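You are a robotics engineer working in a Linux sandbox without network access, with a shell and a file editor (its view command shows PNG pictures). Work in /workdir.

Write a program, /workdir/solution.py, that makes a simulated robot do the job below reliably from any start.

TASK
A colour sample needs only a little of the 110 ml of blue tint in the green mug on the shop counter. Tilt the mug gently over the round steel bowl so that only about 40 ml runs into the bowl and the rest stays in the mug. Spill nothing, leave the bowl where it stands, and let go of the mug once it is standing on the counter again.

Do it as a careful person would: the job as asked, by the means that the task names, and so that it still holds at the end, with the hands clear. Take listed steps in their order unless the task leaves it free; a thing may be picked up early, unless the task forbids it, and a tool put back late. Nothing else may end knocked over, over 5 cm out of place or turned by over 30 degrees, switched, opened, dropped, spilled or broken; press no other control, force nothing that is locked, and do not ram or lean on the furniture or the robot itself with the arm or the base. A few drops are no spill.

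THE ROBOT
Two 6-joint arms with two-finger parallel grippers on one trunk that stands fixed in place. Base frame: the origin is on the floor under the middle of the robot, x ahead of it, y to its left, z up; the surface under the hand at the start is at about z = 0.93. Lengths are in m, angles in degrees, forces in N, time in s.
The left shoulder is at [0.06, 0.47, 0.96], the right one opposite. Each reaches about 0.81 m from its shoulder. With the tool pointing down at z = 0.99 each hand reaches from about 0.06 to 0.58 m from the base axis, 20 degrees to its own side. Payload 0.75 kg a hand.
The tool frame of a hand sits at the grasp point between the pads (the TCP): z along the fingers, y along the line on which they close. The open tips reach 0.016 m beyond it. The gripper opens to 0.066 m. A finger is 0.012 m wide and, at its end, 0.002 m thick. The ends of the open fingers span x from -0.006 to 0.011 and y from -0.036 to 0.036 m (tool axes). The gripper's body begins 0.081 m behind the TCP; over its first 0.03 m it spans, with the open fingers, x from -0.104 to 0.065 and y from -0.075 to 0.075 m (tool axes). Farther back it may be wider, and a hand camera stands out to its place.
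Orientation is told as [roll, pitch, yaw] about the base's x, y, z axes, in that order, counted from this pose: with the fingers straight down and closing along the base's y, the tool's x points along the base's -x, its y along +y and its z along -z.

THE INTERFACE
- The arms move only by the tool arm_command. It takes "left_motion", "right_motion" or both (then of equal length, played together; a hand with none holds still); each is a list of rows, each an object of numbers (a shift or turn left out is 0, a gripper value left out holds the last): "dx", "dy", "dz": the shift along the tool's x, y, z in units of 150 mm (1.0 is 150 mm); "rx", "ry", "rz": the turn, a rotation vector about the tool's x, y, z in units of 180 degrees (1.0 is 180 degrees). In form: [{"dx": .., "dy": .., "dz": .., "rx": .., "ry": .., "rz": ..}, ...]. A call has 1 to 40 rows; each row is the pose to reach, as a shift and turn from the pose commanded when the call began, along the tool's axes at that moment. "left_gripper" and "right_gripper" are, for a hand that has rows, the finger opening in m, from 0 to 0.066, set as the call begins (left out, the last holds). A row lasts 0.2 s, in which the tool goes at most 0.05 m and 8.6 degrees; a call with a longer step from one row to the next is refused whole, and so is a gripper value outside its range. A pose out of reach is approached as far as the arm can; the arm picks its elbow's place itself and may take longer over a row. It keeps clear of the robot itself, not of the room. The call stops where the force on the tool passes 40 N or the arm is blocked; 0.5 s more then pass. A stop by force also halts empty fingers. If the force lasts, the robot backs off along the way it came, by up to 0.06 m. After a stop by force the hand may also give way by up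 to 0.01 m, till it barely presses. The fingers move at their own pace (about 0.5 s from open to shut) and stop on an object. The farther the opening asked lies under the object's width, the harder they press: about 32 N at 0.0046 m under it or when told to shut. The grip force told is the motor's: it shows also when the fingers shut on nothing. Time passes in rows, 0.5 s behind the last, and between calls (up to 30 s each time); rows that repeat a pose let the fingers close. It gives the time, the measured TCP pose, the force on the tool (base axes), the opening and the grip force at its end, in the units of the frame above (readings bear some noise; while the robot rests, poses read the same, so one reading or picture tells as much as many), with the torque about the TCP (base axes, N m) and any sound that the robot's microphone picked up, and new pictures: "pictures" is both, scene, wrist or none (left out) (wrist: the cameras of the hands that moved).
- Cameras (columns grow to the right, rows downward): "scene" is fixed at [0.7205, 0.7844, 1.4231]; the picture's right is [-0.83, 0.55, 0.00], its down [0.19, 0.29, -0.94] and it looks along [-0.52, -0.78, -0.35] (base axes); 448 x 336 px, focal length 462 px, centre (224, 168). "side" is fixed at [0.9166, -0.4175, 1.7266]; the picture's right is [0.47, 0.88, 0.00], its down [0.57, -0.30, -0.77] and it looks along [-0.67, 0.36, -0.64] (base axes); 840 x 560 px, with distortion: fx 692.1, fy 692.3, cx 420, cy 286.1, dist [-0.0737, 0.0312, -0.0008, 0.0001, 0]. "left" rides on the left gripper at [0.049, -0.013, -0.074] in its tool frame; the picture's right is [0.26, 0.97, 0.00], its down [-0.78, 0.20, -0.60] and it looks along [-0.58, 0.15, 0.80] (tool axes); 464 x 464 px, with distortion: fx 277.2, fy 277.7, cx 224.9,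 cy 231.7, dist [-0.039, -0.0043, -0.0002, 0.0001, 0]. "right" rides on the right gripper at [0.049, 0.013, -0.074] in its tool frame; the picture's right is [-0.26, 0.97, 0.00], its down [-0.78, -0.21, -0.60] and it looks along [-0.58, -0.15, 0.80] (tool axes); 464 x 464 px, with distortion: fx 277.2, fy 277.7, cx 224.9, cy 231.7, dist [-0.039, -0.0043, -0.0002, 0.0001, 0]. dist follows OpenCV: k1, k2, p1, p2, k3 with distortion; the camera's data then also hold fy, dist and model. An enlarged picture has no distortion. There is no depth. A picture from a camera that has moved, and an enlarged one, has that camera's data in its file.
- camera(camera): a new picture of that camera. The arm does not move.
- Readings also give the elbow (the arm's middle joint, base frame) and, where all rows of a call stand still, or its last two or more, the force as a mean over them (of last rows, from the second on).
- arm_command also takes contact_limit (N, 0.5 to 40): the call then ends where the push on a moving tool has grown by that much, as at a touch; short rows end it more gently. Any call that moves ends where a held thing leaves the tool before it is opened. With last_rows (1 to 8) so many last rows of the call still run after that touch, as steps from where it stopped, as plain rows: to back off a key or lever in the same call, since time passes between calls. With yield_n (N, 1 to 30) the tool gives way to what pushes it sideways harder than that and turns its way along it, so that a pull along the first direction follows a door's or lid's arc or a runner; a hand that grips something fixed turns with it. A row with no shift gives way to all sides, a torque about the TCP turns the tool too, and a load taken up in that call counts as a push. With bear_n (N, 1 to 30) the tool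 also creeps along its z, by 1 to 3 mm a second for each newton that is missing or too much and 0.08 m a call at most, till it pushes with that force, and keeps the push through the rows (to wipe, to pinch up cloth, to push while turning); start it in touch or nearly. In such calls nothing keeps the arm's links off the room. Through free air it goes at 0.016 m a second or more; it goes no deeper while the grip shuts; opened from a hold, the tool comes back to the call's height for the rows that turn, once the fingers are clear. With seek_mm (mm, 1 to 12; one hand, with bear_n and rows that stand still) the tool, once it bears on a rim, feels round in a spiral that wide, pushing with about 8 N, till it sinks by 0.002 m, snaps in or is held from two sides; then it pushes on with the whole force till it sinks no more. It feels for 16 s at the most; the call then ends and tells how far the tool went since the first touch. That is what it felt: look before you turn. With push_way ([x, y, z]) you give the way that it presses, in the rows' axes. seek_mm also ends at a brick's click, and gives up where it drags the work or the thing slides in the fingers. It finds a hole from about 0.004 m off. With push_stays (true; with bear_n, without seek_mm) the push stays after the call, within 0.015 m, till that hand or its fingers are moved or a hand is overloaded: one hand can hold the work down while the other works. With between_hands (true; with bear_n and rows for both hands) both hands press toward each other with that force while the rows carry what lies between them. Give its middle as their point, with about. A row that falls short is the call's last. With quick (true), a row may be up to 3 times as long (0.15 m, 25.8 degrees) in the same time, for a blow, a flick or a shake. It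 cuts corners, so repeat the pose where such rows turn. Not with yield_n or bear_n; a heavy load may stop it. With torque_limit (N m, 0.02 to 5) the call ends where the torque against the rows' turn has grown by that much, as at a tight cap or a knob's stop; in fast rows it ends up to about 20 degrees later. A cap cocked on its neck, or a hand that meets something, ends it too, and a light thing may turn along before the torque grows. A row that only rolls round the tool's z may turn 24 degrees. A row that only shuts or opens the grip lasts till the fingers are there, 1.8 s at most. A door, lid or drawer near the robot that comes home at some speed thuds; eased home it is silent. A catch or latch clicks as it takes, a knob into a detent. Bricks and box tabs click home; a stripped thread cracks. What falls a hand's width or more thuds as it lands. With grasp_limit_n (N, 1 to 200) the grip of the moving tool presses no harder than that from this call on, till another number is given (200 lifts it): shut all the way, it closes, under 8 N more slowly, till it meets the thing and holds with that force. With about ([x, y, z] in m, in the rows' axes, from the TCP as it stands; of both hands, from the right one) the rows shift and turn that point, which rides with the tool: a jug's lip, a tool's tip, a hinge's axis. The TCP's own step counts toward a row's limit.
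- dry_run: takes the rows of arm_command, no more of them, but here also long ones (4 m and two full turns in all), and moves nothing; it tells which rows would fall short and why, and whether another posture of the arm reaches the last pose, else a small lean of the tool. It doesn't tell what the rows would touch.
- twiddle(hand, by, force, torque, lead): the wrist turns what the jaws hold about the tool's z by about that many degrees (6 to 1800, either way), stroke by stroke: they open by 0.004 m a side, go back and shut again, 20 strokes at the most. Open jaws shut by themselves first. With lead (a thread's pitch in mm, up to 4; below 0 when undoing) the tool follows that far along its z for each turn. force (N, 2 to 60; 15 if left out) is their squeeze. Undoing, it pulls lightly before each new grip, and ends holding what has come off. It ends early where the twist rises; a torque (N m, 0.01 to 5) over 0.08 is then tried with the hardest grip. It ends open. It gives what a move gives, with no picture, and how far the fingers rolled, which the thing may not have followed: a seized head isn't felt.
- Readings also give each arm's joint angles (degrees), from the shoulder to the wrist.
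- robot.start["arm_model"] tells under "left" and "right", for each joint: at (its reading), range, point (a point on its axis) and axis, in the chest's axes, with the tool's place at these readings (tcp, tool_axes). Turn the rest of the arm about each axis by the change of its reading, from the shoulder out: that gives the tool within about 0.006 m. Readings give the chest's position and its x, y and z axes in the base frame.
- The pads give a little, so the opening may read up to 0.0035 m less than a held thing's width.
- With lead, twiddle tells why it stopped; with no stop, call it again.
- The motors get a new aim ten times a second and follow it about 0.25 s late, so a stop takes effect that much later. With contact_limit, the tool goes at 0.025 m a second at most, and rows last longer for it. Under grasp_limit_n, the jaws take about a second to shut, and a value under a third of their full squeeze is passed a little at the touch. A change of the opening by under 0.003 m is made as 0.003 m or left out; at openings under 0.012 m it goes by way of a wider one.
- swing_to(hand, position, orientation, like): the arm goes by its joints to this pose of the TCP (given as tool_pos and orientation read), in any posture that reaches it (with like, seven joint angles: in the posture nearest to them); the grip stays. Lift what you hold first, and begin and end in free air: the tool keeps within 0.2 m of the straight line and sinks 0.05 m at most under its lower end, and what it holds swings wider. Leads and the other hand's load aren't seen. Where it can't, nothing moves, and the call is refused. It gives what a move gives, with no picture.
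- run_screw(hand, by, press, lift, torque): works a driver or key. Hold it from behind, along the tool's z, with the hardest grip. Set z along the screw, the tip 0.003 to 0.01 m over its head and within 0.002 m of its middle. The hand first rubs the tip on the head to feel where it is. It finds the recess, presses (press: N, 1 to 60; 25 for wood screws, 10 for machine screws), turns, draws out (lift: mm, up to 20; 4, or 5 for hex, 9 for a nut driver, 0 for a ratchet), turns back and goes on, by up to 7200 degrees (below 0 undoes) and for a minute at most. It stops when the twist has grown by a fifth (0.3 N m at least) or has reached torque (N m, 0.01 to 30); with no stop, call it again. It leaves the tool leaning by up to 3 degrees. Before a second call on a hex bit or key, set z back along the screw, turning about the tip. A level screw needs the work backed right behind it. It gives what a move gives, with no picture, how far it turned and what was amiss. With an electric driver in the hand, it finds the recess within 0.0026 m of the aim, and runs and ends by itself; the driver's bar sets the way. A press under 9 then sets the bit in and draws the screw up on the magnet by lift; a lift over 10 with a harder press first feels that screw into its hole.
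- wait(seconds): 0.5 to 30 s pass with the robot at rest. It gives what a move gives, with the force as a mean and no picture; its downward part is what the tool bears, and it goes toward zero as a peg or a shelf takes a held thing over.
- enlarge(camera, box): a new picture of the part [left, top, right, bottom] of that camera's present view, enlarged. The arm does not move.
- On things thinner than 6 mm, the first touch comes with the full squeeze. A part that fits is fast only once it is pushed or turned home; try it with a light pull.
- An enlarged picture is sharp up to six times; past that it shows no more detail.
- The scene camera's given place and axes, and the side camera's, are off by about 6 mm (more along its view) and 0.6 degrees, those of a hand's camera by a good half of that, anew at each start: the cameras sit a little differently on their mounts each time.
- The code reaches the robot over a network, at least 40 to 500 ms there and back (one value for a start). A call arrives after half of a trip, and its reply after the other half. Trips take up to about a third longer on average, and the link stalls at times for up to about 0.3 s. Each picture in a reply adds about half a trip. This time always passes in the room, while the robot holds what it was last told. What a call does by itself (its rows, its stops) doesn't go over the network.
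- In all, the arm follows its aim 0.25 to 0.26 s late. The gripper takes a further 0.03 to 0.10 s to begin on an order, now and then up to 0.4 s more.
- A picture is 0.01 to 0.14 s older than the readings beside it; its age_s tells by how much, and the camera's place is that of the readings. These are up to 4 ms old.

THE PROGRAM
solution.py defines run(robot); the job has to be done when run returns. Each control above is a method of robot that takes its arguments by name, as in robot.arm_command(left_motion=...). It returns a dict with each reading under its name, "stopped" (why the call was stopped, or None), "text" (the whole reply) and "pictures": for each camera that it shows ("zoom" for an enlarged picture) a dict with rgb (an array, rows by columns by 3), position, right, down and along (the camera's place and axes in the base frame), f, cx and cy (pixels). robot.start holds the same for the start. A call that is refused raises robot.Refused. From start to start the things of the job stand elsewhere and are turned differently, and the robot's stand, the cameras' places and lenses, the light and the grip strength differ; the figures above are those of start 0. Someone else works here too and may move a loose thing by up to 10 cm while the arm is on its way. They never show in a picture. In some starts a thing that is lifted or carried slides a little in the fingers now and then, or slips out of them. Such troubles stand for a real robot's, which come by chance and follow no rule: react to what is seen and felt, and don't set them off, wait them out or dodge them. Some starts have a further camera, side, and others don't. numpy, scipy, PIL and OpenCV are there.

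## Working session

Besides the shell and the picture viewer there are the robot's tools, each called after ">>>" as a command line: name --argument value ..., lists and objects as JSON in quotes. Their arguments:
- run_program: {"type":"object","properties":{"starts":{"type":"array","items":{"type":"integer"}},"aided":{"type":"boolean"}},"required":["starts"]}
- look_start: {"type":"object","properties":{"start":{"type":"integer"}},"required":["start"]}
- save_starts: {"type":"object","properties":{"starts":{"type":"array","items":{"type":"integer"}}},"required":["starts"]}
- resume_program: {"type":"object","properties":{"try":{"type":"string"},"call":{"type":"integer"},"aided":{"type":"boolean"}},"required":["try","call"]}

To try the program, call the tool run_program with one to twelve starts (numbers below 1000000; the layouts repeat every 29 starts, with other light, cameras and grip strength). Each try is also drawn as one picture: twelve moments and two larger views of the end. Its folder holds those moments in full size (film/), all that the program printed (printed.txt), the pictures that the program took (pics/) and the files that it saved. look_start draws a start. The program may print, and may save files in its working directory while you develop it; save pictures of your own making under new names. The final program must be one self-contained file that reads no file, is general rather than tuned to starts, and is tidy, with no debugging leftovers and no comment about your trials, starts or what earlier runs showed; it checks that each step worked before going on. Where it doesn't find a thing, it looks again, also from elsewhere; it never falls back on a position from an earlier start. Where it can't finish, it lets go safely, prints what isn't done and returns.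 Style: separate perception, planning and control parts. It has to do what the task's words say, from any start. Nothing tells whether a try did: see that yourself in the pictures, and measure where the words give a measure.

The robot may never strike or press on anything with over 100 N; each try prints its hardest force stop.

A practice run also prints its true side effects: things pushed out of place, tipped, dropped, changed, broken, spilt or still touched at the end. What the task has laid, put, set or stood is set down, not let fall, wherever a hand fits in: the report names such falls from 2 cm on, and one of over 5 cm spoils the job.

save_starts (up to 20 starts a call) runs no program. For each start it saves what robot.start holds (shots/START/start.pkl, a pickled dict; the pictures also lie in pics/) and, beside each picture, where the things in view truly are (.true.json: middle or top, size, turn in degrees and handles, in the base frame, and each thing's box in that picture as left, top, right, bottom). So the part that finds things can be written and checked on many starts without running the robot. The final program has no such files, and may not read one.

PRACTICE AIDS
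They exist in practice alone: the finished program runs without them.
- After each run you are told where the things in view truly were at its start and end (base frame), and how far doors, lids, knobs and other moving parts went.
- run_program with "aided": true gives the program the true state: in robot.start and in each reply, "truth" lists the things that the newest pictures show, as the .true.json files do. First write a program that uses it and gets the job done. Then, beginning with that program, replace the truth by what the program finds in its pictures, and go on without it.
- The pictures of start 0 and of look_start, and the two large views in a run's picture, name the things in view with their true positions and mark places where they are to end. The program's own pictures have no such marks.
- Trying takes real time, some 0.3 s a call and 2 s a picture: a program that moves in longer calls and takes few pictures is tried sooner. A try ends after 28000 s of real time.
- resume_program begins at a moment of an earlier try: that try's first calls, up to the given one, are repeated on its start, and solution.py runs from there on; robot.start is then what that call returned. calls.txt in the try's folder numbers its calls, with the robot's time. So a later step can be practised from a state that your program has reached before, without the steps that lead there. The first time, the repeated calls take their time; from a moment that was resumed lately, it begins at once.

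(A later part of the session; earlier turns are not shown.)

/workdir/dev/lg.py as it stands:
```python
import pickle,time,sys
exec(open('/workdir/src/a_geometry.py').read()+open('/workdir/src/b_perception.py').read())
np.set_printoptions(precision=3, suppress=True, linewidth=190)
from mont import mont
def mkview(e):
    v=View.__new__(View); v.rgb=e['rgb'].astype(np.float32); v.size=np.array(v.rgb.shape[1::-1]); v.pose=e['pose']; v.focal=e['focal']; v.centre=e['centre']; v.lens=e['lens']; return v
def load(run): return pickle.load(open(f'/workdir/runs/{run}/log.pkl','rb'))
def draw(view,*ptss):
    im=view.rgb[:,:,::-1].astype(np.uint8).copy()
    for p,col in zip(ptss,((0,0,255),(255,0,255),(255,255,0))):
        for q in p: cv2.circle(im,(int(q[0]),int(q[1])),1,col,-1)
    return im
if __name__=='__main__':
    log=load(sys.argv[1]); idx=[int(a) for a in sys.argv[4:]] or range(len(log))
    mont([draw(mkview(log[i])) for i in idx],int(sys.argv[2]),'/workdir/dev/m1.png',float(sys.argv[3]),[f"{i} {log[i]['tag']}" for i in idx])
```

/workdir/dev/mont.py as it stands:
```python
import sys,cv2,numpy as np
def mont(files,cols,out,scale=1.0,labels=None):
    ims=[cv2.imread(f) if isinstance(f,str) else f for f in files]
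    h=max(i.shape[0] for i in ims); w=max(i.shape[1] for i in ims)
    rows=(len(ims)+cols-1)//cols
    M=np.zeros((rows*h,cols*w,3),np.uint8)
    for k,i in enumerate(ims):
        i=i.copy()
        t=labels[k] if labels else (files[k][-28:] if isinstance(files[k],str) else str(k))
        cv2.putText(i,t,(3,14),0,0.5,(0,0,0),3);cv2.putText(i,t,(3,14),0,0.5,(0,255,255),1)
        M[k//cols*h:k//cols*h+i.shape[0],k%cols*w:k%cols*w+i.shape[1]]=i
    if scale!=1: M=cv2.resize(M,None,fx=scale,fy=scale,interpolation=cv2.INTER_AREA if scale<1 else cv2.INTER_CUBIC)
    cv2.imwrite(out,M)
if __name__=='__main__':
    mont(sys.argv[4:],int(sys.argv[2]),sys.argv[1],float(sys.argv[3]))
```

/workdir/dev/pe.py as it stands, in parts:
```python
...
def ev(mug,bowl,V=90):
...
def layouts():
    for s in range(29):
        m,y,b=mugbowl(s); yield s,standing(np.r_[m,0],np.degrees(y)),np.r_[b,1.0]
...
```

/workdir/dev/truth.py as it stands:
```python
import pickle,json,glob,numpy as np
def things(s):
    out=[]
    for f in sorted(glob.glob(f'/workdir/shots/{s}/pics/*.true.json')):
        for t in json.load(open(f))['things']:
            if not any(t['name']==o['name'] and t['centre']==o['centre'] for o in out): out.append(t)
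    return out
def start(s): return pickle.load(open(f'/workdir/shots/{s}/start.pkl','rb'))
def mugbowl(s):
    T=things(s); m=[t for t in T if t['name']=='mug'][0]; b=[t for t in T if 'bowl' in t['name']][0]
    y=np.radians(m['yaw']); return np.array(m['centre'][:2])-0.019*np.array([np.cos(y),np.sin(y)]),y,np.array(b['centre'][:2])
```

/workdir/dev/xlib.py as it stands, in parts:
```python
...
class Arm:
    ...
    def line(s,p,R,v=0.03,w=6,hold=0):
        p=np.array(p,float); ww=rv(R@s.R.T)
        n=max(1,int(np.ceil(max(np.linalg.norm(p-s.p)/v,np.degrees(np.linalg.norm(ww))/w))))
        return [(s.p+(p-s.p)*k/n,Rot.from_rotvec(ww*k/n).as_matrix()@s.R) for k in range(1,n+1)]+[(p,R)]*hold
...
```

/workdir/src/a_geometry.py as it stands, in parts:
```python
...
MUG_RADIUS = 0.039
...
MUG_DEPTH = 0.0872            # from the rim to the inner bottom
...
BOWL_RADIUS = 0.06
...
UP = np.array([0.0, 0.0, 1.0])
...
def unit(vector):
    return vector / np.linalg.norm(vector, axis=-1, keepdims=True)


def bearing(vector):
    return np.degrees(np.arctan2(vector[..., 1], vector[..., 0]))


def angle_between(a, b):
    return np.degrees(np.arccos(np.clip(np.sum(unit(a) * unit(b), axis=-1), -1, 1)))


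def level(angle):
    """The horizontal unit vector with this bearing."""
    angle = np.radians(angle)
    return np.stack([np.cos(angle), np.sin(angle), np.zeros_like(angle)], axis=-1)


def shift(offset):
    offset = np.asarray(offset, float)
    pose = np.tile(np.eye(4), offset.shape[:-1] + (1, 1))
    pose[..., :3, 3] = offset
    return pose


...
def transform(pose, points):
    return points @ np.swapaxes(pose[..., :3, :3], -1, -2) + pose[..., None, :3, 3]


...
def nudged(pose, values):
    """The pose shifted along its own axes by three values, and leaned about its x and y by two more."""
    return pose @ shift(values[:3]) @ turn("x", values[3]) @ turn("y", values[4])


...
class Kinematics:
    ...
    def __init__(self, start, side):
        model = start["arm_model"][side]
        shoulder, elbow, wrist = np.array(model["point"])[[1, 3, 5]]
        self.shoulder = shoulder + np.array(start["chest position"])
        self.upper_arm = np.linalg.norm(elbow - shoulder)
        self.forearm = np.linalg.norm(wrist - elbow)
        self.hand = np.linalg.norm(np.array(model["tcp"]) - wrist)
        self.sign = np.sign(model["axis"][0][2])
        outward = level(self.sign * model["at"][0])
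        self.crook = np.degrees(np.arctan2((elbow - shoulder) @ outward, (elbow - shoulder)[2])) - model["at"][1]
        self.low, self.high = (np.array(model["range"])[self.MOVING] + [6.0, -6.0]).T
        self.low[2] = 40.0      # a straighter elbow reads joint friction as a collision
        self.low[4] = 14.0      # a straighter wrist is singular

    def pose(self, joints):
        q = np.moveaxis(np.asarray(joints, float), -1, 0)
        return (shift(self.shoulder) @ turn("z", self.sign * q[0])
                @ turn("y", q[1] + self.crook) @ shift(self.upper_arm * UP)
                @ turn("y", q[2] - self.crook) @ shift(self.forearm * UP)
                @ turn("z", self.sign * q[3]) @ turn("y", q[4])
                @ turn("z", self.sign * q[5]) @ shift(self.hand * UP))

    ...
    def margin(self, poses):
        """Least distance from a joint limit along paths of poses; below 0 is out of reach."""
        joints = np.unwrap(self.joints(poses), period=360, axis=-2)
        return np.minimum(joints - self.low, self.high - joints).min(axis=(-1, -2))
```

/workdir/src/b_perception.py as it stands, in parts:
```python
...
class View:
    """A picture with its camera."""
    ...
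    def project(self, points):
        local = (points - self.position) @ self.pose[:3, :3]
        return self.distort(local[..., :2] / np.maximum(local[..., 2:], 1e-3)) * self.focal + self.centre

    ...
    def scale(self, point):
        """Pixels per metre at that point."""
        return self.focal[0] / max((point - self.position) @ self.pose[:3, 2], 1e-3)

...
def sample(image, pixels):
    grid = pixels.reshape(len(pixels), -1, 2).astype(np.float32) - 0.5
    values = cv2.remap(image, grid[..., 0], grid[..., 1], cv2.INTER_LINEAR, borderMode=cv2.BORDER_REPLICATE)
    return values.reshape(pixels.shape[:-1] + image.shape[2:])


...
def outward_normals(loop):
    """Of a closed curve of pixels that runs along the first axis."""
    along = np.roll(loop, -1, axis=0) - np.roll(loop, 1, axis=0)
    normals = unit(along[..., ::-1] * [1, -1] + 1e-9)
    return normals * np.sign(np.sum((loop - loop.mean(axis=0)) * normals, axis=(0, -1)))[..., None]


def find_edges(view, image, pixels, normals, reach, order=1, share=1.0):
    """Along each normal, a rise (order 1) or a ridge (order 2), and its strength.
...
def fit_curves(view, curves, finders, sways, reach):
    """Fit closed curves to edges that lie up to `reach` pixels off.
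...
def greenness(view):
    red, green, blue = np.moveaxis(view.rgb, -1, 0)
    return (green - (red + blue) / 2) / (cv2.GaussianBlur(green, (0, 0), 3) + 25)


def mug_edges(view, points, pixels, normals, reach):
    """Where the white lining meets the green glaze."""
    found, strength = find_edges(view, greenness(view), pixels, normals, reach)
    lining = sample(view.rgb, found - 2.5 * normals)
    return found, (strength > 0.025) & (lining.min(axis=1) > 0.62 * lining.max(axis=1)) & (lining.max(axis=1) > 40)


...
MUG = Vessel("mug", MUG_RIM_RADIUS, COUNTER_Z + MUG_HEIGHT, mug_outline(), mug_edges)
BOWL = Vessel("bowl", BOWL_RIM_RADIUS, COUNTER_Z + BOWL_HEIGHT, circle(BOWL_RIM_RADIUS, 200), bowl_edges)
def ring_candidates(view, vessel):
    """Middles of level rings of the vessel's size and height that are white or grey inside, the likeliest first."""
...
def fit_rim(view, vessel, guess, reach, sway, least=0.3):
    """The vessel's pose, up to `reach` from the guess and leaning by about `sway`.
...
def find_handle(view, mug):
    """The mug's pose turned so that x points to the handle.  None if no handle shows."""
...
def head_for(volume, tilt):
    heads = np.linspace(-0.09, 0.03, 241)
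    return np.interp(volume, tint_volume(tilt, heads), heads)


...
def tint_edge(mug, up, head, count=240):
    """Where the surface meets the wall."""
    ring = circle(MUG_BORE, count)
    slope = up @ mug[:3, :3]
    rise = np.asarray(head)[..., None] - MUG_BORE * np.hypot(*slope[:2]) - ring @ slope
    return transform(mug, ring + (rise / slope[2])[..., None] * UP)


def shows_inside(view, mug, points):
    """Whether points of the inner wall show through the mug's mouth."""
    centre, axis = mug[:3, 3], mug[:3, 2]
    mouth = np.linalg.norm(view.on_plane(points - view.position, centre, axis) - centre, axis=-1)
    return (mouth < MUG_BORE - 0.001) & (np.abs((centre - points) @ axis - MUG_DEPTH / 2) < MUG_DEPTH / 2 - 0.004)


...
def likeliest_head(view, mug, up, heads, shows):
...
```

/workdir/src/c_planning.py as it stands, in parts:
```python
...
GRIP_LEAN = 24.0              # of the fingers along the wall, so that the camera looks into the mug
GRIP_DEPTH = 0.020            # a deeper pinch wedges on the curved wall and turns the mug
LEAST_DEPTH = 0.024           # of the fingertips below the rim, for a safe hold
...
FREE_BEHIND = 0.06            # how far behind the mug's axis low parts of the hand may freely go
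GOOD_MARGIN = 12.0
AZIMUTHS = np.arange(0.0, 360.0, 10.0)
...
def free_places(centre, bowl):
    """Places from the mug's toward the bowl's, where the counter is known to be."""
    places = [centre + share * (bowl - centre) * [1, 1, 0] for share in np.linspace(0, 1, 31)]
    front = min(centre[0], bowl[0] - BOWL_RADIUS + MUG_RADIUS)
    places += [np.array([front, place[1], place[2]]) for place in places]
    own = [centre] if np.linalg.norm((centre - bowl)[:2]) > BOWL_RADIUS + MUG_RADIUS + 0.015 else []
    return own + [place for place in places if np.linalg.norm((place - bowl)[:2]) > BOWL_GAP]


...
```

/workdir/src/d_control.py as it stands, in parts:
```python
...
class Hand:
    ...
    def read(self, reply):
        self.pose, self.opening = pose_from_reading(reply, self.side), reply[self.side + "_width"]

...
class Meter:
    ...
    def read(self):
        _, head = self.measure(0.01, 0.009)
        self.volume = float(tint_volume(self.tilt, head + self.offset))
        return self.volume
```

View /workdir/dev/m1.png

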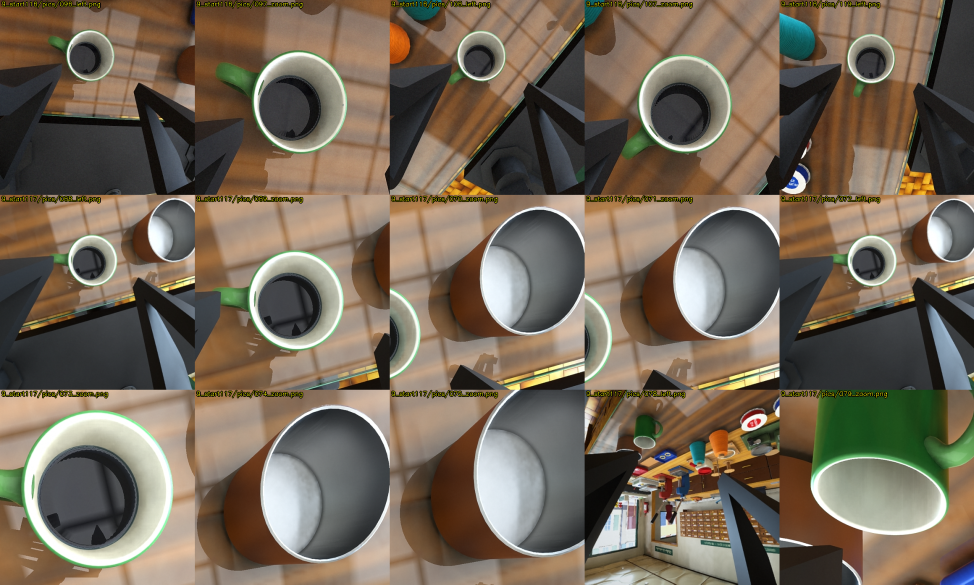

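```bash
cd /workdir/dev; cat > g1.py <<'E'
from lg import *
import json,glob,os,re
from PIL import Image
def pic(f):
    d=json.load(open(f[:-4]+'.json')); d['rgb']=np.array(Image.open(f).convert('RGB')); return View(d)
def overhead(run):
    """(whole view file, [zoom files]) for whole pictures taken ~0.2 m over the counter looking down"""
    fs=sorted(f for f in glob.glob(f'/workdir/runs/{run}/pics/*.png') if not os.path.basename(f).startswith('000'))
    out=[]
    for i,f in enumerate(fs):
        if 'zoom' in f: continue
        d=json.load(open(f[:-4]+'.json'))
        if d['position'][2]<1.25 and i+1<len(fs) and 'zoom' in fs[i+1]:
            if out and np.allclose(out[-1][2],d['position'],atol=1e-3): continue
            zs=[]
            for g in fs[i+1:]:
                if 'zoom' not in g: break
                zs.append(g)
            out.append((f,zs,d['position']))
    return out
if __name__=='__main__':
  for run in sys.argv[1:]:
    for f,zs,p in overhead(run):
        v=pic(f); c=ring_candidates(v,MUG); z=pic(zs[0])
        if not c: print(f,'none'); continue
        g=shift(c[0]); values,(seen,)=fit_curves(z,lambda t:[transform(nudged(g,t),MUG.outline)],[mug_edges],[.05]*3+[.5]*2,.008*z.scale(c[0]))
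        rim=nudged(g,values); h=find_handle(z,rim)
        red, green, blue = np.moveaxis(z.rgb, -1, 0)
        print(run,os.path.basename(f),c[0],'seen %.2f z %.3f'%(seen,rim[2,3]),'handle',None if h is None else round(bearing(h[:3,0])))
E
python3 g1.py 019_start116 019_start117 019_start142 019_start124
```

```text
019_start116 017_left.png [0.406 0.228 0.995] seen 0.56 z 1.034 handle 70
019_start116 096_left.png [0.408 0.226 0.995] seen 0.55 z 1.033 handle 74
019_start116 106_left.png [0.398 0.23  0.995] seen 0.54 z 1.027 handle 74
019_start116 119_left.png [0.398 0.234 0.995] seen 0.56 z 1.026 handle 76
019_start117 022_left.png [0.392 0.204 0.995] seen 0.73 z 1.033 handle 74
019_start117 068_left.png [0.35  0.046 0.995] seen 0.48 z 1.034 handle 72
019_start117 082_left.png [0.348 0.042 1.01 ] seen 0.43 z 1.039 handle 72
019_start117 095_left.png [0.346 0.046 0.995] seen 0.54 z 1.042 handle 72
019_start117 108_left.png [0.346 0.044 0.995] seen 0.52 z 1.042 handle 72
019_start117 122_left.png [0.354 0.048 1.01 ] seen 0.41 z 1.031 handle 74
019_start117 131_right.png [0.358 0.04  0.995] seen 0.96 z 1.033 handle 72
019_start117 167_left.png [0.336 0.034 0.995] seen 0.51 z 1.035 handle 62
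019_start117 180_left.png [0.332 0.036 0.995] seen 0.58 z 1.038 handle 64
019_start117 186_right.png [0.344 0.028 0.995] seen 1.00 z 1.033 handle 64
019_start117 255_right.png [0.348 0.008 0.995] seen 0.96 z 1.033 handle 56
019_start142 023_left.png [0.438 0.344 1.01 ] seen 0.34 z 1.037 handle -78
019_start142 033_left.png [0.44  0.34  0.995] seen 0.49 z 1.035 handle -78
019_start142 047_left.png [0.44  0.338 0.995] seen 0.59 z 1.035 handle -78
019_start142 098_left.png [0.412 0.    1.01 ] seen 0.66 z 1.033 handle -126
019_start142 104_right.png [0.416 0.002 0.995] seen 0.68 z 1.033 handle -124
019_start142 178_right.png [0.418 0.004 0.995] seen 0.80 z 1.034 handle -128
019_start124 023_left.png [0.39  0.188 0.995] seen 0.79 z 1.027 handle -102
019_start124 069_left.png [0.286 0.042 1.01 ] seen 0.83 z 1.026 handle -102
019_start124 076_right.png [0.284 0.048 0.995] seen 1.00 z 1.039 handle -102
```

```bash
cd /workdir/dev; cat > g2.py <<'E'
from g1 import *
ims=[]
for run,k in (('019_start116',1),('019_start117',2),('019_start142',0),('019_start117',7)):
    f,zs,p=overhead(run)[k]
    v=pic(f); c=ring_candidates(v,MUG); z=pic(zs[0])
    g=shift(c[0]); values,(seen,)=fit_curves(z,lambda t:[transform(nudged(g,t),MUG.outline)],[mug_edges],[.05]*3+[.5]*2,.008*z.scale(c[0]))
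    pts=transform(nudged(g,values),MUG.outline); px=z.project(pts); n=outward_normals(px)
    found,good=mug_edges(z,pts,px,n,2.5); _,st=find_edges(z,greenness(z),px,n,2.5)
    off=np.sum((px-found)*n,1)
    print(run,seen,good.mean(),'strength',st[::10].round(3),'\noff',off[::10].round(1))
    im=draw(z,found[good&(abs(off)<.9)][::2],px[~good][::2],found[good&(abs(off)>=.9)][::2]); c0=px.mean(0).astype(int)
    ims.append(im[max(c0[1]-135,0):c0[1]+135,max(c0[0]-135,0):c0[0]+135])
mont(ims,2,'m1.png',1.6)
E
python3 g2.py
```

```text
019_start116 0.545 1.0 strength [0.081 0.083 0.075 0.078 0.085 0.089 0.088 0.088 0.091 0.089 0.083 0.08  0.083 0.081 0.062 0.054 0.061 0.085 0.087 0.085] 
off [-0.8 -1.1 -1.2 -0.4  0.2  0.9  1.2  0.7  0.2 -0.5 -1.3 -1.6 -1.3 -0.8  0.   0.9  1.2  1.2  0.7 -0. ]
019_start117 0.43 1.0 strength [0.092 0.088 0.088 0.087 0.092 0.093 0.094 0.088 0.089 0.089 0.089 0.087 0.087 0.082 0.057 0.043 0.046 0.077 0.086 0.087] 
off [-0.6 -1.2 -1.4 -1.  -0.3  0.5  1.3  1.6  1.3  0.4 -0.7 -1.5 -2.1 -2.1 -1.4 -0.3  0.7  1.   0.8  0.3]
019_start142 0.345 0.99 strength [0.065 0.063 0.057 0.068 0.069 0.07  0.071 0.068 0.074 0.074 0.073 0.072 0.073 0.058 0.043 0.051 0.071 0.062 0.06  0.054] 
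off [ 0.6 -0.7 -1.4 -1.8 -0.7  0.2  0.9  1.8  1.5  1.  -0.1 -0.9 -1.4 -1.1 -0.3  0.2  1.6  2.6  2.5  1.9]
019_start117 0.505 1.0 strength [0.099 0.101 0.089 0.093 0.093 0.091 0.09  0.099 0.095 0.097 0.099 0.097 0.095 0.095 0.073 0.053 0.06  0.091 0.099 0.102] 
off [-0.5 -1.1 -1.  -0.6  0.   0.8  1.2  1.1  0.7 -0.  -0.7 -1.  -1.  -0.8  0.   0.9  1.3  1.4  1.   0.4]
```

View /workdir/dev/m1.png

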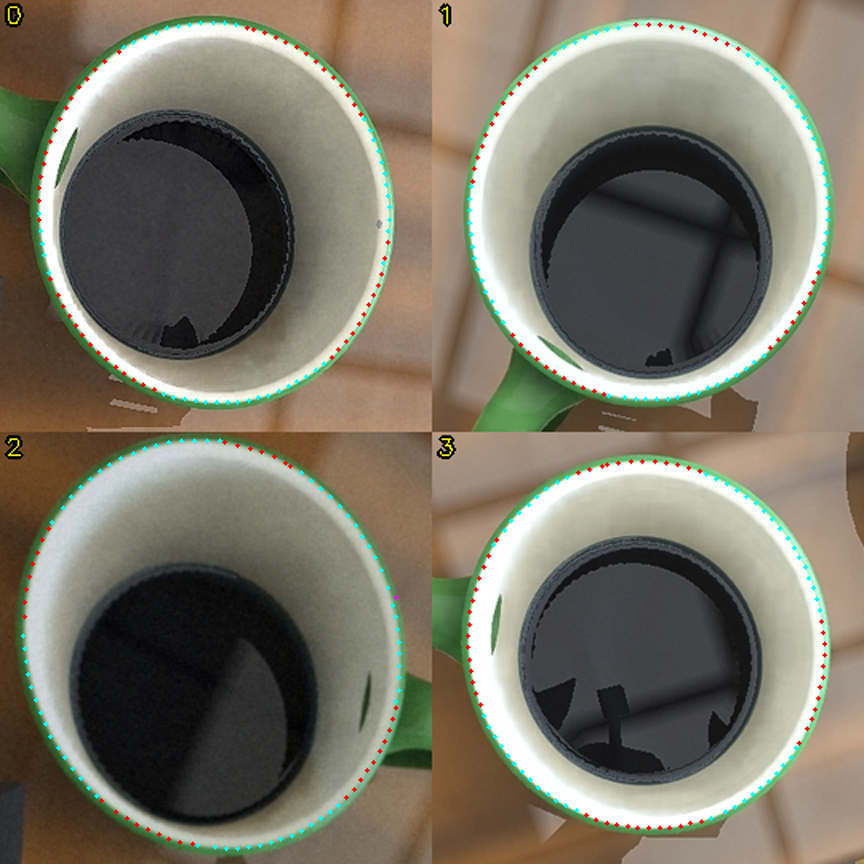

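```bash
cd /workdir/dev; cat > g3.py <<'E'
from lg import *
ims=[]
for e in [e for e in load('019_start117') if e['tag']=='stand'][2:5]:
    v=mkview(e); pose,V=e['out']; head=head_for(V,0.0)
    h0=likeliest_head(v,e['mug'],e['mug'][:3,2],np.arange(-MUG_DEPTH,-0.03,0.0005),lambda p:shows_inside(v,e['mug'],p))
    print(V,head,h0,angle_between(pose[:3,2],UP))
    ims.append(draw(v,v.project(tint_edge(pose,pose[:3,2],head,80)),v.project(tint_edge(e['mug'],e['mug'][:3,2],h0,80))))
mont(ims,3,'m1.png',0.8)
E
python3 g3.py
```

```text
109.61022169767202 -0.056017643008960984 -0.058199999999999974 0.41424890525813723
75.57114775514881 -0.06570121575318685 -0.0827 3.427986312638575
109.98651972806495 -0.055910592230876605 -0.05719999999999997 0.40879348624570705
```

View /workdir/dev/m1.png

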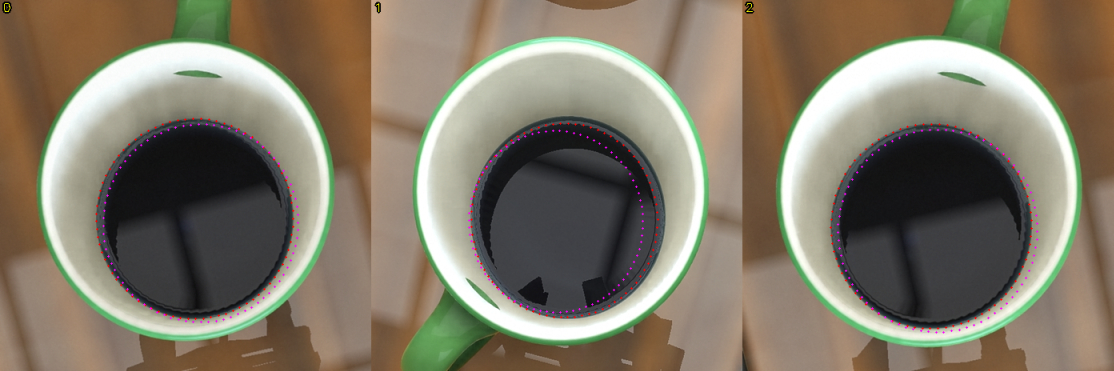

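```bash
cd /workdir
cd dev; cat pe.py; time python3 pe.py "[(24,.020),(18,.020),(12,.020)]"
```

```text
import time,sys
exec(''.join(open('/workdir/src/'+f).read() for f in('a_geometry.py','b_perception.py','c_planning.py')))
from truth import start,mugbowl
S=start(0); arms=[Kinematics(S,s) for s in('left','right')]
def ev(mug,bowl,V=90):
    tilts=pour_tilts(V,V-40); out=''; relayed=False
    for k in range(3):
        p=plan_job(arms,mug,bowl,tilts,relayed)
        if not p: return out+'NO'
        out+='%s%.1f'%('LR'[arms.index(p.arm)],p.score)
        if p.relay is None: return out
        out+='>'; mug=p.relay; relayed=True
    return out+'LOOP'
def layouts():
    for s in range(29):
        m,y,b=mugbowl(s); yield s,standing(np.r_[m,0],np.degrees(y)),np.r_[b,1.0]
if __name__=='__main__':
    for GRIP_LEAN,GRIP_DEPTH in eval(sys.argv[1]):
        t=time.time(); print(GRIP_LEAN,GRIP_DEPTH,' '.join('%d:%s'%(s,ev(m,b,80)) for s,m,b in layouts()),round(time.time()-t))
24 0.02 0:L9.5 1:L8.9 2:L12.0 3:L11.8 4:L7.8>R13.6 5:L13.0 6:L12.7 7:L6.4>L3.6 8:L7.7>R13.3 9:L11.2 10:L12.8 11:L12.0 12:L11.0 13:L12.9 14:L13.3 15:L12.5 16:L7.8>R13.6 17:L11.9 18:L12.0 19:L11.7 20:L7.8>R13.5 21:L5.9 22:L12.3 23:L8.7 24:L12.9 25:L10.4 26:L7.4>R13.3 27:L7.7>R12.9 28:L12.5 9
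18 0.02 0:L8.1 1:L7.5>R10.0 2:L11.8 3:L10.3 4:L7.2>R12.9 5:L12.5 6:L12.3 7:L3.4>L7.3 8:L7.7>R13.2 9:L10.1 10:L12.4 11:L10.6 12:L10.1 13:L10.6 14:L13.0 15:L12.0 16:L7.8>R13.4 17:L11.7 18:L8.4 19:L10.0 20:L7.5>R13.3 21:NO 22:L11.7 23:L6.5 24:L13.0 25:L10.1 26:L1.1>R0.7 27:L3.5 28:L10.5 11
12 0.02 0:L4.4 1:L0.5 2:L10.3 3:L9.0 4:L2.1>R3.5 5:L12.1 6:L12.9 7:NO 8:L7.7>R12.9 9:L8.7 10:L12.1 11:L10.1 12:L7.2 13:L8.3 14:L12.8 15:L11.7 16:L7.8>R12.1 17:L10.3 18:L3.5>L7.3 19:L7.3 20:L1.6>R2.5 21:NO 22:L10.4 23:NO 24:L12.6 25:L6.7>R10.7 26:NO 27:NO 28:L9.8 16
real	0m35.912s
user	0m32.010s
sys	0m3.666s
```

```bash
cd /workdir; cat > dev/holds2.py <<'E'
import sys,re,glob
rows=[]
for f in sorted(sum([glob.glob(f'/workdir/runs/{a}*/full.txt') for a in sys.argv[1:]],[])):
    cur=[]; picks=[]
    for l in open(f):
        w=l.split()
        if len(w)>2 and w[1]=='plan': cur=[]; picks.append(cur)
        m=re.match(r'\s*(\d+)\s+hold r(\S+) d(\S+) lean (\S+)/(\S+) az(\S+) w(\S+) tilt (\S+)',l)
        if m: cur.append(list(map(float,m.groups())))
    for p in picks:
        if len(p)>2: rows.append((p[0][2],'%s d%.1f r%.1f lean %.0f/%.1f az%.0f w%.1f -> lean %.0f/%.1f d%.1f az%.0f w%.1f'%(f.split('/')[-2][9:],p[0][2],p[0][1],p[0][3],p[0][4],p[0][5],p[0][6],p[2][3],p[2][4],p[2][2],p[2][5],p[2][6])))
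for r in sorted(rows): print(r[1])
E
python3 dev/holds2.py 017 018 019
```

```text
4 d8.9 r35.4 lean 21/1.9 az-78 w4.8 -> lean 21/1.3 d8.8 az-78 w4.8
4 d13.8 r34.8 lean 22/0.1 az-94 w6.4 -> lean 19/-2.9 d13.2 az-93 w6.1
137 d16.9 r34.0 lean -24/-0.2 az-70 w7.6 -> lean -23/-1.4 d16.5 az-70 w7.6
4 d18.2 r33.9 lean -23/2.0 az118 w7.0 -> lean -19/-1.7 d17.3 az121 w6.1
117 d18.4 r34.1 lean -24/2.1 az-71 w8.2 -> lean -22/-0.1 d18.1 az-72 w7.8
132 d18.6 r33.8 lean 23/0.7 az-59 w8.0 -> lean 23/-0.0 d18.6 az-59 w8.0
137 d18.6 r33.8 lean -24/0.8 az-71 w8.3 -> lean -23/-0.9 d18.5 az-71 w7.9
137 d18.7 r33.8 lean -24/1.1 az-71 w7.9 -> lean -22/-1.1 d18.5 az-71 w7.9
4 d18.7 r34.0 lean 24/1.3 az-59 w8.3 -> lean 23/-0.6 d18.3 az-59 w8.0
143 d19.1 r33.9 lean -23/1.5 az60 w7.8 -> lean -22/0.1 d18.5 az59 w7.6
4 d19.1 r34.0 lean 24/1.1 az-58 w8.0 -> lean 22/-0.7 d18.9 az-58 w7.7
4 d19.6 r33.6 lean 23/2.3 az-68 w7.7 -> lean 15/-2.4 d17.7 az-73 w5.4
4 d19.6 r34.0 lean 24/1.9 az-58 w8.3 -> lean 22/-0.6 d19.5 az-58 w8.0
4 d19.7 r33.3 lean 24/2.3 az-67 w7.7 -> lean 17/-2.0 d18.1 az-72 w5.8
116 d19.9 r32.8 lean -24/2.8 az67 w8.1 -> lean -19/-0.2 d18.8 az71 w5.9
123 d19.9 r33.6 lean -23/1.4 az57 w8.2 -> lean -22/0.0 d19.8 az57 w8.0
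117 d20.0 r33.8 lean 23/3.0 az-127 w7.8 -> lean 12/-1.6 d17.4 az-133 w4.8
29 d20.1 r34.0 lean -24/2.3 az76 w8.4 -> lean -23/2.3 d20.2 az77 w8.4
4 d20.1 r33.7 lean 24/2.5 az-58 w8.3 -> lean 22/-0.6 d19.8 az-58 w8.0
132 d20.3 r33.7 lean -23/2.8 az97 w8.0 -> lean -23/2.6 d20.5 az97 w8.0
136 d20.3 r33.2 lean -22/2.0 az-62 w7.7 -> lean -18/-1.5 d19.2 az-59 w6.0
136 d20.3 r33.5 lean 24/2.8 az-128 w7.9 -> lean 22/1.8 d20.2 az-128 w7.7
123 d20.4 r34.0 lean -23/4.3 az-83 w7.7 -> lean -12/0.2 d18.5 az-76 w4.4
137 d20.4 r33.2 lean -23/3.3 az-173 w8.3 -> lean -20/-1.1 d19.8 az-171 w7.3
143 d20.4 r33.9 lean 24/1.7 az-107 w8.2 -> lean 21/-0.7 d19.9 az-107 w7.8
4 d20.5 r33.7 lean 24/1.9 az-57 w8.3 -> lean 22/-0.4 d20.3 az-58 w8.0
14 d20.6 r32.7 lean -23/2.8 az-63 w8.1 -> lean -18/-2.0 d19.6 az-59 w6.7
139 d20.7 r33.3 lean -23/3.2 az57 w8.3 -> lean -21/0.1 d20.3 az58 w7.6
117 d20.8 r33.7 lean 23/3.0 az-127 w8.2 -> lean 11/-1.6 d18.2 az-133 w4.8
142 d20.9 r33.8 lean -23/2.8 az177 w7.9 -> lean -23/2.7 d20.9 az177 w7.7
142 d21.0 r32.6 lean 23/3.6 az62 w7.9 -> lean 16/-1.5 d19.8 az58 w6.0
124 d21.1 r33.9 lean -23/2.4 az106 w8.6 -> lean -21/-0.2 d20.6 az108 w8.3
5 d21.1 r32.9 lean -24/2.7 az147 w8.6 -> lean -15/-2.5 d19.4 az153 w5.9
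26 d21.2 r33.6 lean -23/3.3 az96 w7.8 -> lean -12/0.1 d19.1 az104 w4.6
6 d21.4 r33.9 lean -24/2.3 az156 w8.5 -> lean -22/-0.2 d21.0 az156 w8.3
124 d21.5 r33.7 lean 23/2.6 az104 w8.3 -> lean 9/-1.6 d18.5 az97 w5.0
29 d21.5 r33.1 lean -23/3.4 az56 w8.9 -> lean -21/0.2 d21.0 az58 w8.1
26 d22.5 r33.1 lean -23/3.1 az126 w8.3 -> lean -11/-0.8 d20.7 az135 w4.6
```

```bash
cd /workdir; grep " bowl " runs/019_start137/full.txt | head -3; sed -n '/164 plan/,/209 mug/p' runs/019_start137/full.txt | cut -c1-120 | grep -v servo; cd dev; cat > lip.py <<'E'
from lg import *
import re,glob,json
def tb(run):
    for e in [json.load(open(f)) for f in glob.glob(f'/workdir/runs/{run}/pics/000_*.true.json')]:
        for t in (e['things'] if isinstance(e,dict) else e):
            if 'bowl' in t['name']: return np.array(t['centre'][:2])
from truth import mugbowl
for run in sorted(r.split('/')[-2] for a in sys.argv[1:] for r in glob.glob(f'/workdir/runs/{a}*/log.pkl')):
    L=[e for e in load(run) if e['tag']=='meter' and e['truth']]
    if not L: continue
    s=int(run.split('start')[1]); b=mugbowl(s%29)[2]
    txt=open(f'/workdir/runs/{run}/full.txt').read(); st=re.findall(r'stance lip (\S+) heading (\S+) inset (\S+)',txt)[-1]
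    out=[]
    for e in (L[2],L[-1]):
        mug=e['mug']; ctr=transform(mug,np.array([[0.019,0,-0.0475]]))[0]; err=np.array(e['truth']['centre'])-ctr
        d=-UP+mug[:3,2]*mug[2,2]; lip=mug[:3,3]+unit(d)*MUG_RADIUS+err
        h=level(bearing(mug[:3,2])); o=lip[:2]-b
        out.append('err %s lip-bowl %.0f (ahead %.0f) above %.0f'%((err*1e3).round(),1e3*np.linalg.norm(o),1e3*o@h[:2],1e3*(lip[2]-1)))
    print(run[9:],L[0]['side'][0],st,' | '.join(out))
E
python3 lip.py 017 019
```

```text
  12 bowl [ 0.464 -0.116  1.   ] [array([ 0.468, -0.114]), array([ 0.455, -0.106])]
  31 bowl [ 0.464 -0.117  1.   ] [array([ 0.469, -0.115]), array([ 0.456, -0.109])]
  47 bowl [ 0.463 -0.116  1.   ] [array([ 0.468, -0.114]), array([ 0.455, -0.108])]
 164 plan left score 0.2 az -70 False
 178   hold r34.0 d16.9 lean -24.0/-0.2 az-70 w7.6 tilt 2.1 true 0 F17 q [ 51  19  77 -26  80 -98]
 180   hold r34.3 d16.5 lean -22.6/-1.5 az-70 w7.6 tilt 3.7 true 2 F12 q [  51   19   73  -25   83 -100]
 182   hold r34.3 d16.5 lean -22.6/-1.4 az-70 w7.6 tilt 2.3 true 1 F20 q [  50   19   73  -24   82 -100]
 182 bowlcheck same
Beginning anew: the mug could not be brought over the bowl.
 184   hold r34.3 d16.5 lean -22.6/-1.5 az-70 w7.6 tilt 2.3 true 1 F19 q [  50   19   73  -24   82 -100]
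 201 bowl [ 0.464 -0.117  1.   ] [array([ 0.469, -0.115]), array([ 0.455, -0.107])]
 209 mug left [0.447 0.134] hdl -172 V 110.1 rest 70.1
14 l ('155', '210', '0') err [ 5. 10. -9.] lip-bowl 13 (ahead -13) above 49 | err [ 7. 12. -8.] lip-bowl 18 (ahead -17) above 34
29 l ('125', '160', '12') err [ 8. 10. -5.] lip-bowl 14 (ahead 3) above 53 | err [10. 11. -7.] lip-bowl 17 (ahead 1) above 64
4 r ('-155', '140', '0') err [-1.  6.  4.] lip-bowl 10 (ahead 10) above 61 | err [-1.  7.  4.] lip-bowl 10 (ahead 10) above 50
6 l ('137', '180', '0') err [-5. -9.  3.] lip-bowl 23 (ahead 17) above 65 | err [ -8. -11.   3.] lip-bowl 24 (ahead 20) above 50
116 l ('125', '160', '24') err [ 4.  9. -5.] lip-bowl 21 (ahead 14) above 62 | err [ 7. 11. -6.] lip-bowl 25 (ahead 12) above 51
117 r ('-153', '130', '0') err [3. 1. 5.] lip-bowl 3 (ahead -2) above 63 | err [3. 2. 5.] lip-bowl 4 (ahead -2) above 57
123 l ('125', '160', '24') err [-26. -21.   0.] lip-bowl 41 (ahead 37) above 75 | err [-28. -22.  -2.] lip-bowl 43 (ahead 39) above 66
132 r ('-155', '150', '0') err [-6. 11.  2.] lip-bowl 6 (ahead 6) above 61 | err [-5. 12.  1.] lip-bowl 7 (ahead 7) above 50
136 r ('-153', '130', '0') err [ 3. -8.  0.] lip-bowl 17 (ahead -14) above 55 | err [ 2. -7.  2.] lip-bowl 17 (ahead -15) above 48
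139 l ('125', '160', '24') err [13. 14. -8.] lip-bowl 26 (ahead 8) above 56 | err [16. 16. -8.] lip-bowl 29 (ahead 5) above 54
142 r ('-155', '130', '0') err [  3. -16.  -8.] lip-bowl 20 (ahead -15) above 41 | err [  3. -17.  -7.] lip-bowl 21 (ahead -16) above 35
143 r ('-153', '130', '0') err [-5. 18.  6.] lip-bowl 15 (ahead 15) above 71 | err [-7. 19.  5.] lip-bowl 17 (ahead 17) above 55
```

```bash
cd /workdir; cd dev; cat truth.py | head -30; cat > ed.py <<'E'
from g1 import *
from truth import mugbowl
ims=[]
for run,k in (('019_start132',0),('019_start124',1),('019_start137',0),('019_start143',0),('019_start123',0),('019_start136',0)):
    f,zs,p=overhead(run)[k]; v=pic(f); z=pic(zs[0]); c=ring_candidates(v,MUG)[0]
    rim=fit_rim(z,MUG,shift(c),.008,.5,.2); base=rim[:3,3]-.095*UP
    g=np.mgrid[.2:-.2:-.001,.2:-.2:-.001].transpose(1,2,0); pts=np.concatenate([g,np.zeros((400,400,1))],2)+base
    im=sample(v.rgb,v.project(pts))[:,:,::-1].astype(np.uint8).copy()
    for d in range(0,200,50): cv2.line(im,(180,200+d),(220,200+d),(0,0,255),1)
    ims.append(im); print(run,base)
mont(ims,3,'m1.png',0.8)
E
python3 ed.py
```

```text
import pickle,json,glob,numpy as np
def things(s):
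    out=[]
    for f in sorted(glob.glob(f'/workdir/shots/{s}/pics/*.true.json')):
        for t in json.load(open(f))['things']:
            if not any(t['name']==o['name'] and t['centre']==o['centre'] for o in out): out.append(t)
    return out
def start(s): return pickle.load(open(f'/workdir/shots/{s}/start.pkl','rb'))
def mugbowl(s):
    T=things(s); m=[t for t in T if t['name']=='mug'][0]; b=[t for t in T if 'bowl' in t['name']][0]
    y=np.radians(m['yaw']); return np.array(m['centre'][:2])-0.019*np.array([np.cos(y),np.sin(y)]),y,np.array(b['centre'][:2])
019_start132 [0.328 0.063 0.931]
019_start124 [0.289 0.043 0.931]
019_start137 [0.518 0.137 0.944]
019_start143 [0.499 0.118 0.937]
019_start123 [0.501 0.171 0.929]
019_start136 [0.36  0.176 0.932]
```

View /workdir/dev/m1.png

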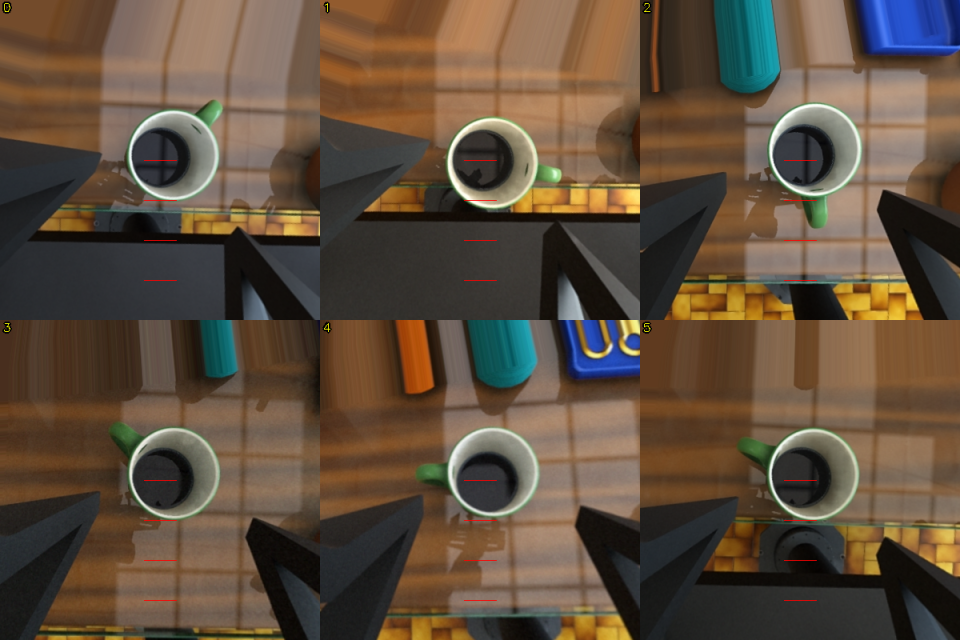

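```bash
cd /workdir; cp -r src dev/src_v3; python3 - <<'E'
import re
def sub(f,a,b,n=1):
    s=open('src/'+f).read(); assert s.count(a)>=1,(f,a); open('src/'+f,'w').write(s.replace(a,b) if n==0 else s.replace(a,b,n))
# kinematics
sub('a_geometry.py','''        self.low[2] = 40.0      # a straighter elbow reads joint friction as a collision
        self.low[4] = 14.0      # a straighter wrist is singular
''','''        self.low[[2, 4]] = 29.0, 14.0      # a straighter elbow or wrist is singular
''')
sub('a_geometry.py','''        return np.minimum(joints - self.low, self.high - joints).min(axis=(-1, -2))
''','''        return (np.minimum(joints - self.low, self.high - joints) * [1, 1, 0.55, 1, 1, 1]).min(axis=(-1, -2))

    def leaned_into_reach(self, poses):
        """Poses that are too far out, leaned about the TCP by up to 15 degrees till the elbow is bent enough."""
        out = poses[:, :3, 3] - self.shoulder
        distance = np.linalg.norm(out, axis=1)
        span = abs(self.upper_arm + self.forearm * np.exp(1j * np.radians(self.low[2] - 3 - self.crook)))
        most = np.arccos(np.clip((distance ** 2 + self.hand ** 2 - span ** 2) / (2 * distance * self.hand), -1, 1))
        lean = np.clip(angle_between(poses[:, :3, 2], out) - np.degrees(most), 0, 15)
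        leans = Rotation.from_rotvec(unit(np.cross(poses[:, :3, 2], out) + 1e-9) * lean[:, None], degrees=True)
        leaned = poses.copy()
        leaned[:, :3, :3] = leans.as_matrix() @ poses[:, :3, :3]
        return leaned
''')
sub('c_planning.py','GRIP_DEPTH = 0.020 ','GRIP_DEPTH = 0.0175')
sub('c_planning.py','''    front = min(centre[0], bowl[0] - BOWL_RADIUS + MUG_RADIUS)
    places += [np.array([front, place[1], place[2]]) for place in places]
''','''    front = max(min(centre[0], bowl[0] - FRONT), EASY_REACH)
    places += [np.array([front, place[1], place[2]]) for place in places if place[0] > front]
''')
sub('c_planning.py','GOOD_MARGIN = 12.0','EASY_REACH = 0.37             # x from which nearer places gain nothing\nFRONT = 0.0\nGOOD_MARGIN = 12.0')
E
cd dev; cat > pe2.py <<'E'
from pe import *
import pe
from multiprocessing import Pool
L={s:(m,b) for s,m,b in layouts()}
def job(a):
    s,fr=a; pe.FRONT=fr; m,b=L[s]; o=[]
    for dm,db,V in(((0,0),(0,0),80),((0,0),(0,0),110),((.022,-.015),(.005,-.01),110),((.022,-.015),(.022,-.015),80),((.022,-.015),(.022,-.015),110)):
        o.append(ev(shift([*dm,0])@m,b+[*db,0],V))
    return '%d m%s b%s '%(s,m[:2,3].round(3),b[:2])+' '.join(o)
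if __name__=='__main__':
  for fr in eval(sys.argv[1]):
    print('front',fr); print('\n'.join(Pool(2).map(job,[(s,fr) for s in eval(sys.argv[2])])))
E
time python3 pe2.py "[0,.021,.05]" "[0,1,7,21,23,26,27,20]"
```

```text
front 0
0 m[0.397 0.227] b[ 0.437 -0.097] L10.0 L7.8 L6.5 L7.4 L6.1>R3.0
1 m[0.401 0.199] b[ 0.38  -0.138] L9.7 L7.8>R13.3 L7.8>R13.4 L7.7>R12.6 L7.7>R12.6
7 m[0.51 0.17] b[ 0.436 -0.102] L6.4>L9.2 L4.7>L7.2 L3.7>L5.8 L4.3>L6.6 L2.0>L3.1
21 m[0.514 0.134] b[ 0.464 -0.108] L7.5 L4.1 NO L2.2>L3.4 NO
23 m[0.466 0.145] b[ 0.442 -0.108] L9.2 L6.3 L4.1 L6.0 L0.7
26 m[0.434 0.339] b[ 0.435 -0.165] L6.3>R10.3 L6.3>R10.3 L5.1>R8.2 L3.4>R5.5 L3.4>R5.5
27 m[0.499 0.114] b[ 0.403 -0.138] L8.4 L7.6>R11.8 L3.9 L4.6 L3.3>R7.1
20 m[0.357 0.17 ] b[ 0.447 -0.209] L7.8>R13.5 L7.8>R13.4 L7.8>R13.2 L7.8>R13.4 L7.8>R13.4
front 0.021
0 m[0.397 0.227] b[ 0.437 -0.097] L10.0 L7.8 L6.5 L7.4 L6.1>R3.0
1 m[0.401 0.199] b[ 0.38  -0.138] L9.7 L7.8>R13.3 L7.8>R12.2 L7.8>R13.5 L7.8>R13.5
7 m[0.51 0.17] b[ 0.436 -0.102] L6.4>L9.5 L4.7>L7.2 L5.3>R4.0 L4.3>L6.6 L0.7>L3.1
21 m[0.514 0.134] b[ 0.464 -0.108] L7.5 L4.1 NO L2.2>L3.4 NO
23 m[0.466 0.145] b[ 0.442 -0.108] L9.2 L6.3 L4.7>R4.3 L6.0 L0.7
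26 m[0.434 0.339] b[ 0.435 -0.165] L7.4>R13.2 L7.4>R13.2 L7.4>R12.1 L6.1>R9.8 L6.1>R9.8
27 m[0.499 0.114] b[ 0.403 -0.138] L8.4 L7.7>R12.8 L3.9 L4.6 L3.4>R6.5
20 m[0.357 0.17 ] b[ 0.447 -0.209] L7.8>R13.5 L7.8>R13.4 L7.8>R13.2 L7.8>R13.4 L7.8>R13.4
front 0.05
0 m[0.397 0.227] b[ 0.437 -0.097] L10.0 L7.8 L7.2>R8.7 L7.4 L6.8>R7.4
1 m[0.401 0.199] b[ 0.38  -0.138] L9.7 L7.8>R13.3 L7.8>R12.2 L7.8>R12.7 L7.8>R12.7
7 m[0.51 0.17] b[ 0.436 -0.102] L7.4>R7.2 L7.4>R8.6 L5.3>R7.4 L5.3>R7.9 L5.3>R7.6
21 m[0.514 0.134] b[ 0.464 -0.108] L7.5 L4.1 L6.7>R3.5 L1.6>L3.4 NO
23 m[0.466 0.145] b[ 0.442 -0.108] L9.2 L7.7>R8.7 L7.7>R8.2 L7.7>R7.8 L7.7>R7.2
26 m[0.434 0.339] b[ 0.435 -0.165] L7.4>R13.5 L7.4>R13.3 L7.4>R12.9 L7.4>R13.4 L7.4>R13.3
27 m[0.499 0.114] b[ 0.403 -0.138] L8.4 L7.8>R12.6 L3.9 L4.6 L3.4>R6.9
20 m[0.357 0.17 ] b[ 0.447 -0.209] L7.8>R13.5 L7.8>R13.4 L7.8>R13.2 L7.8>R13.4 L7.8>R13.4
real	0m48.981s
user	1m20.310s
sys	0m9.869s
```

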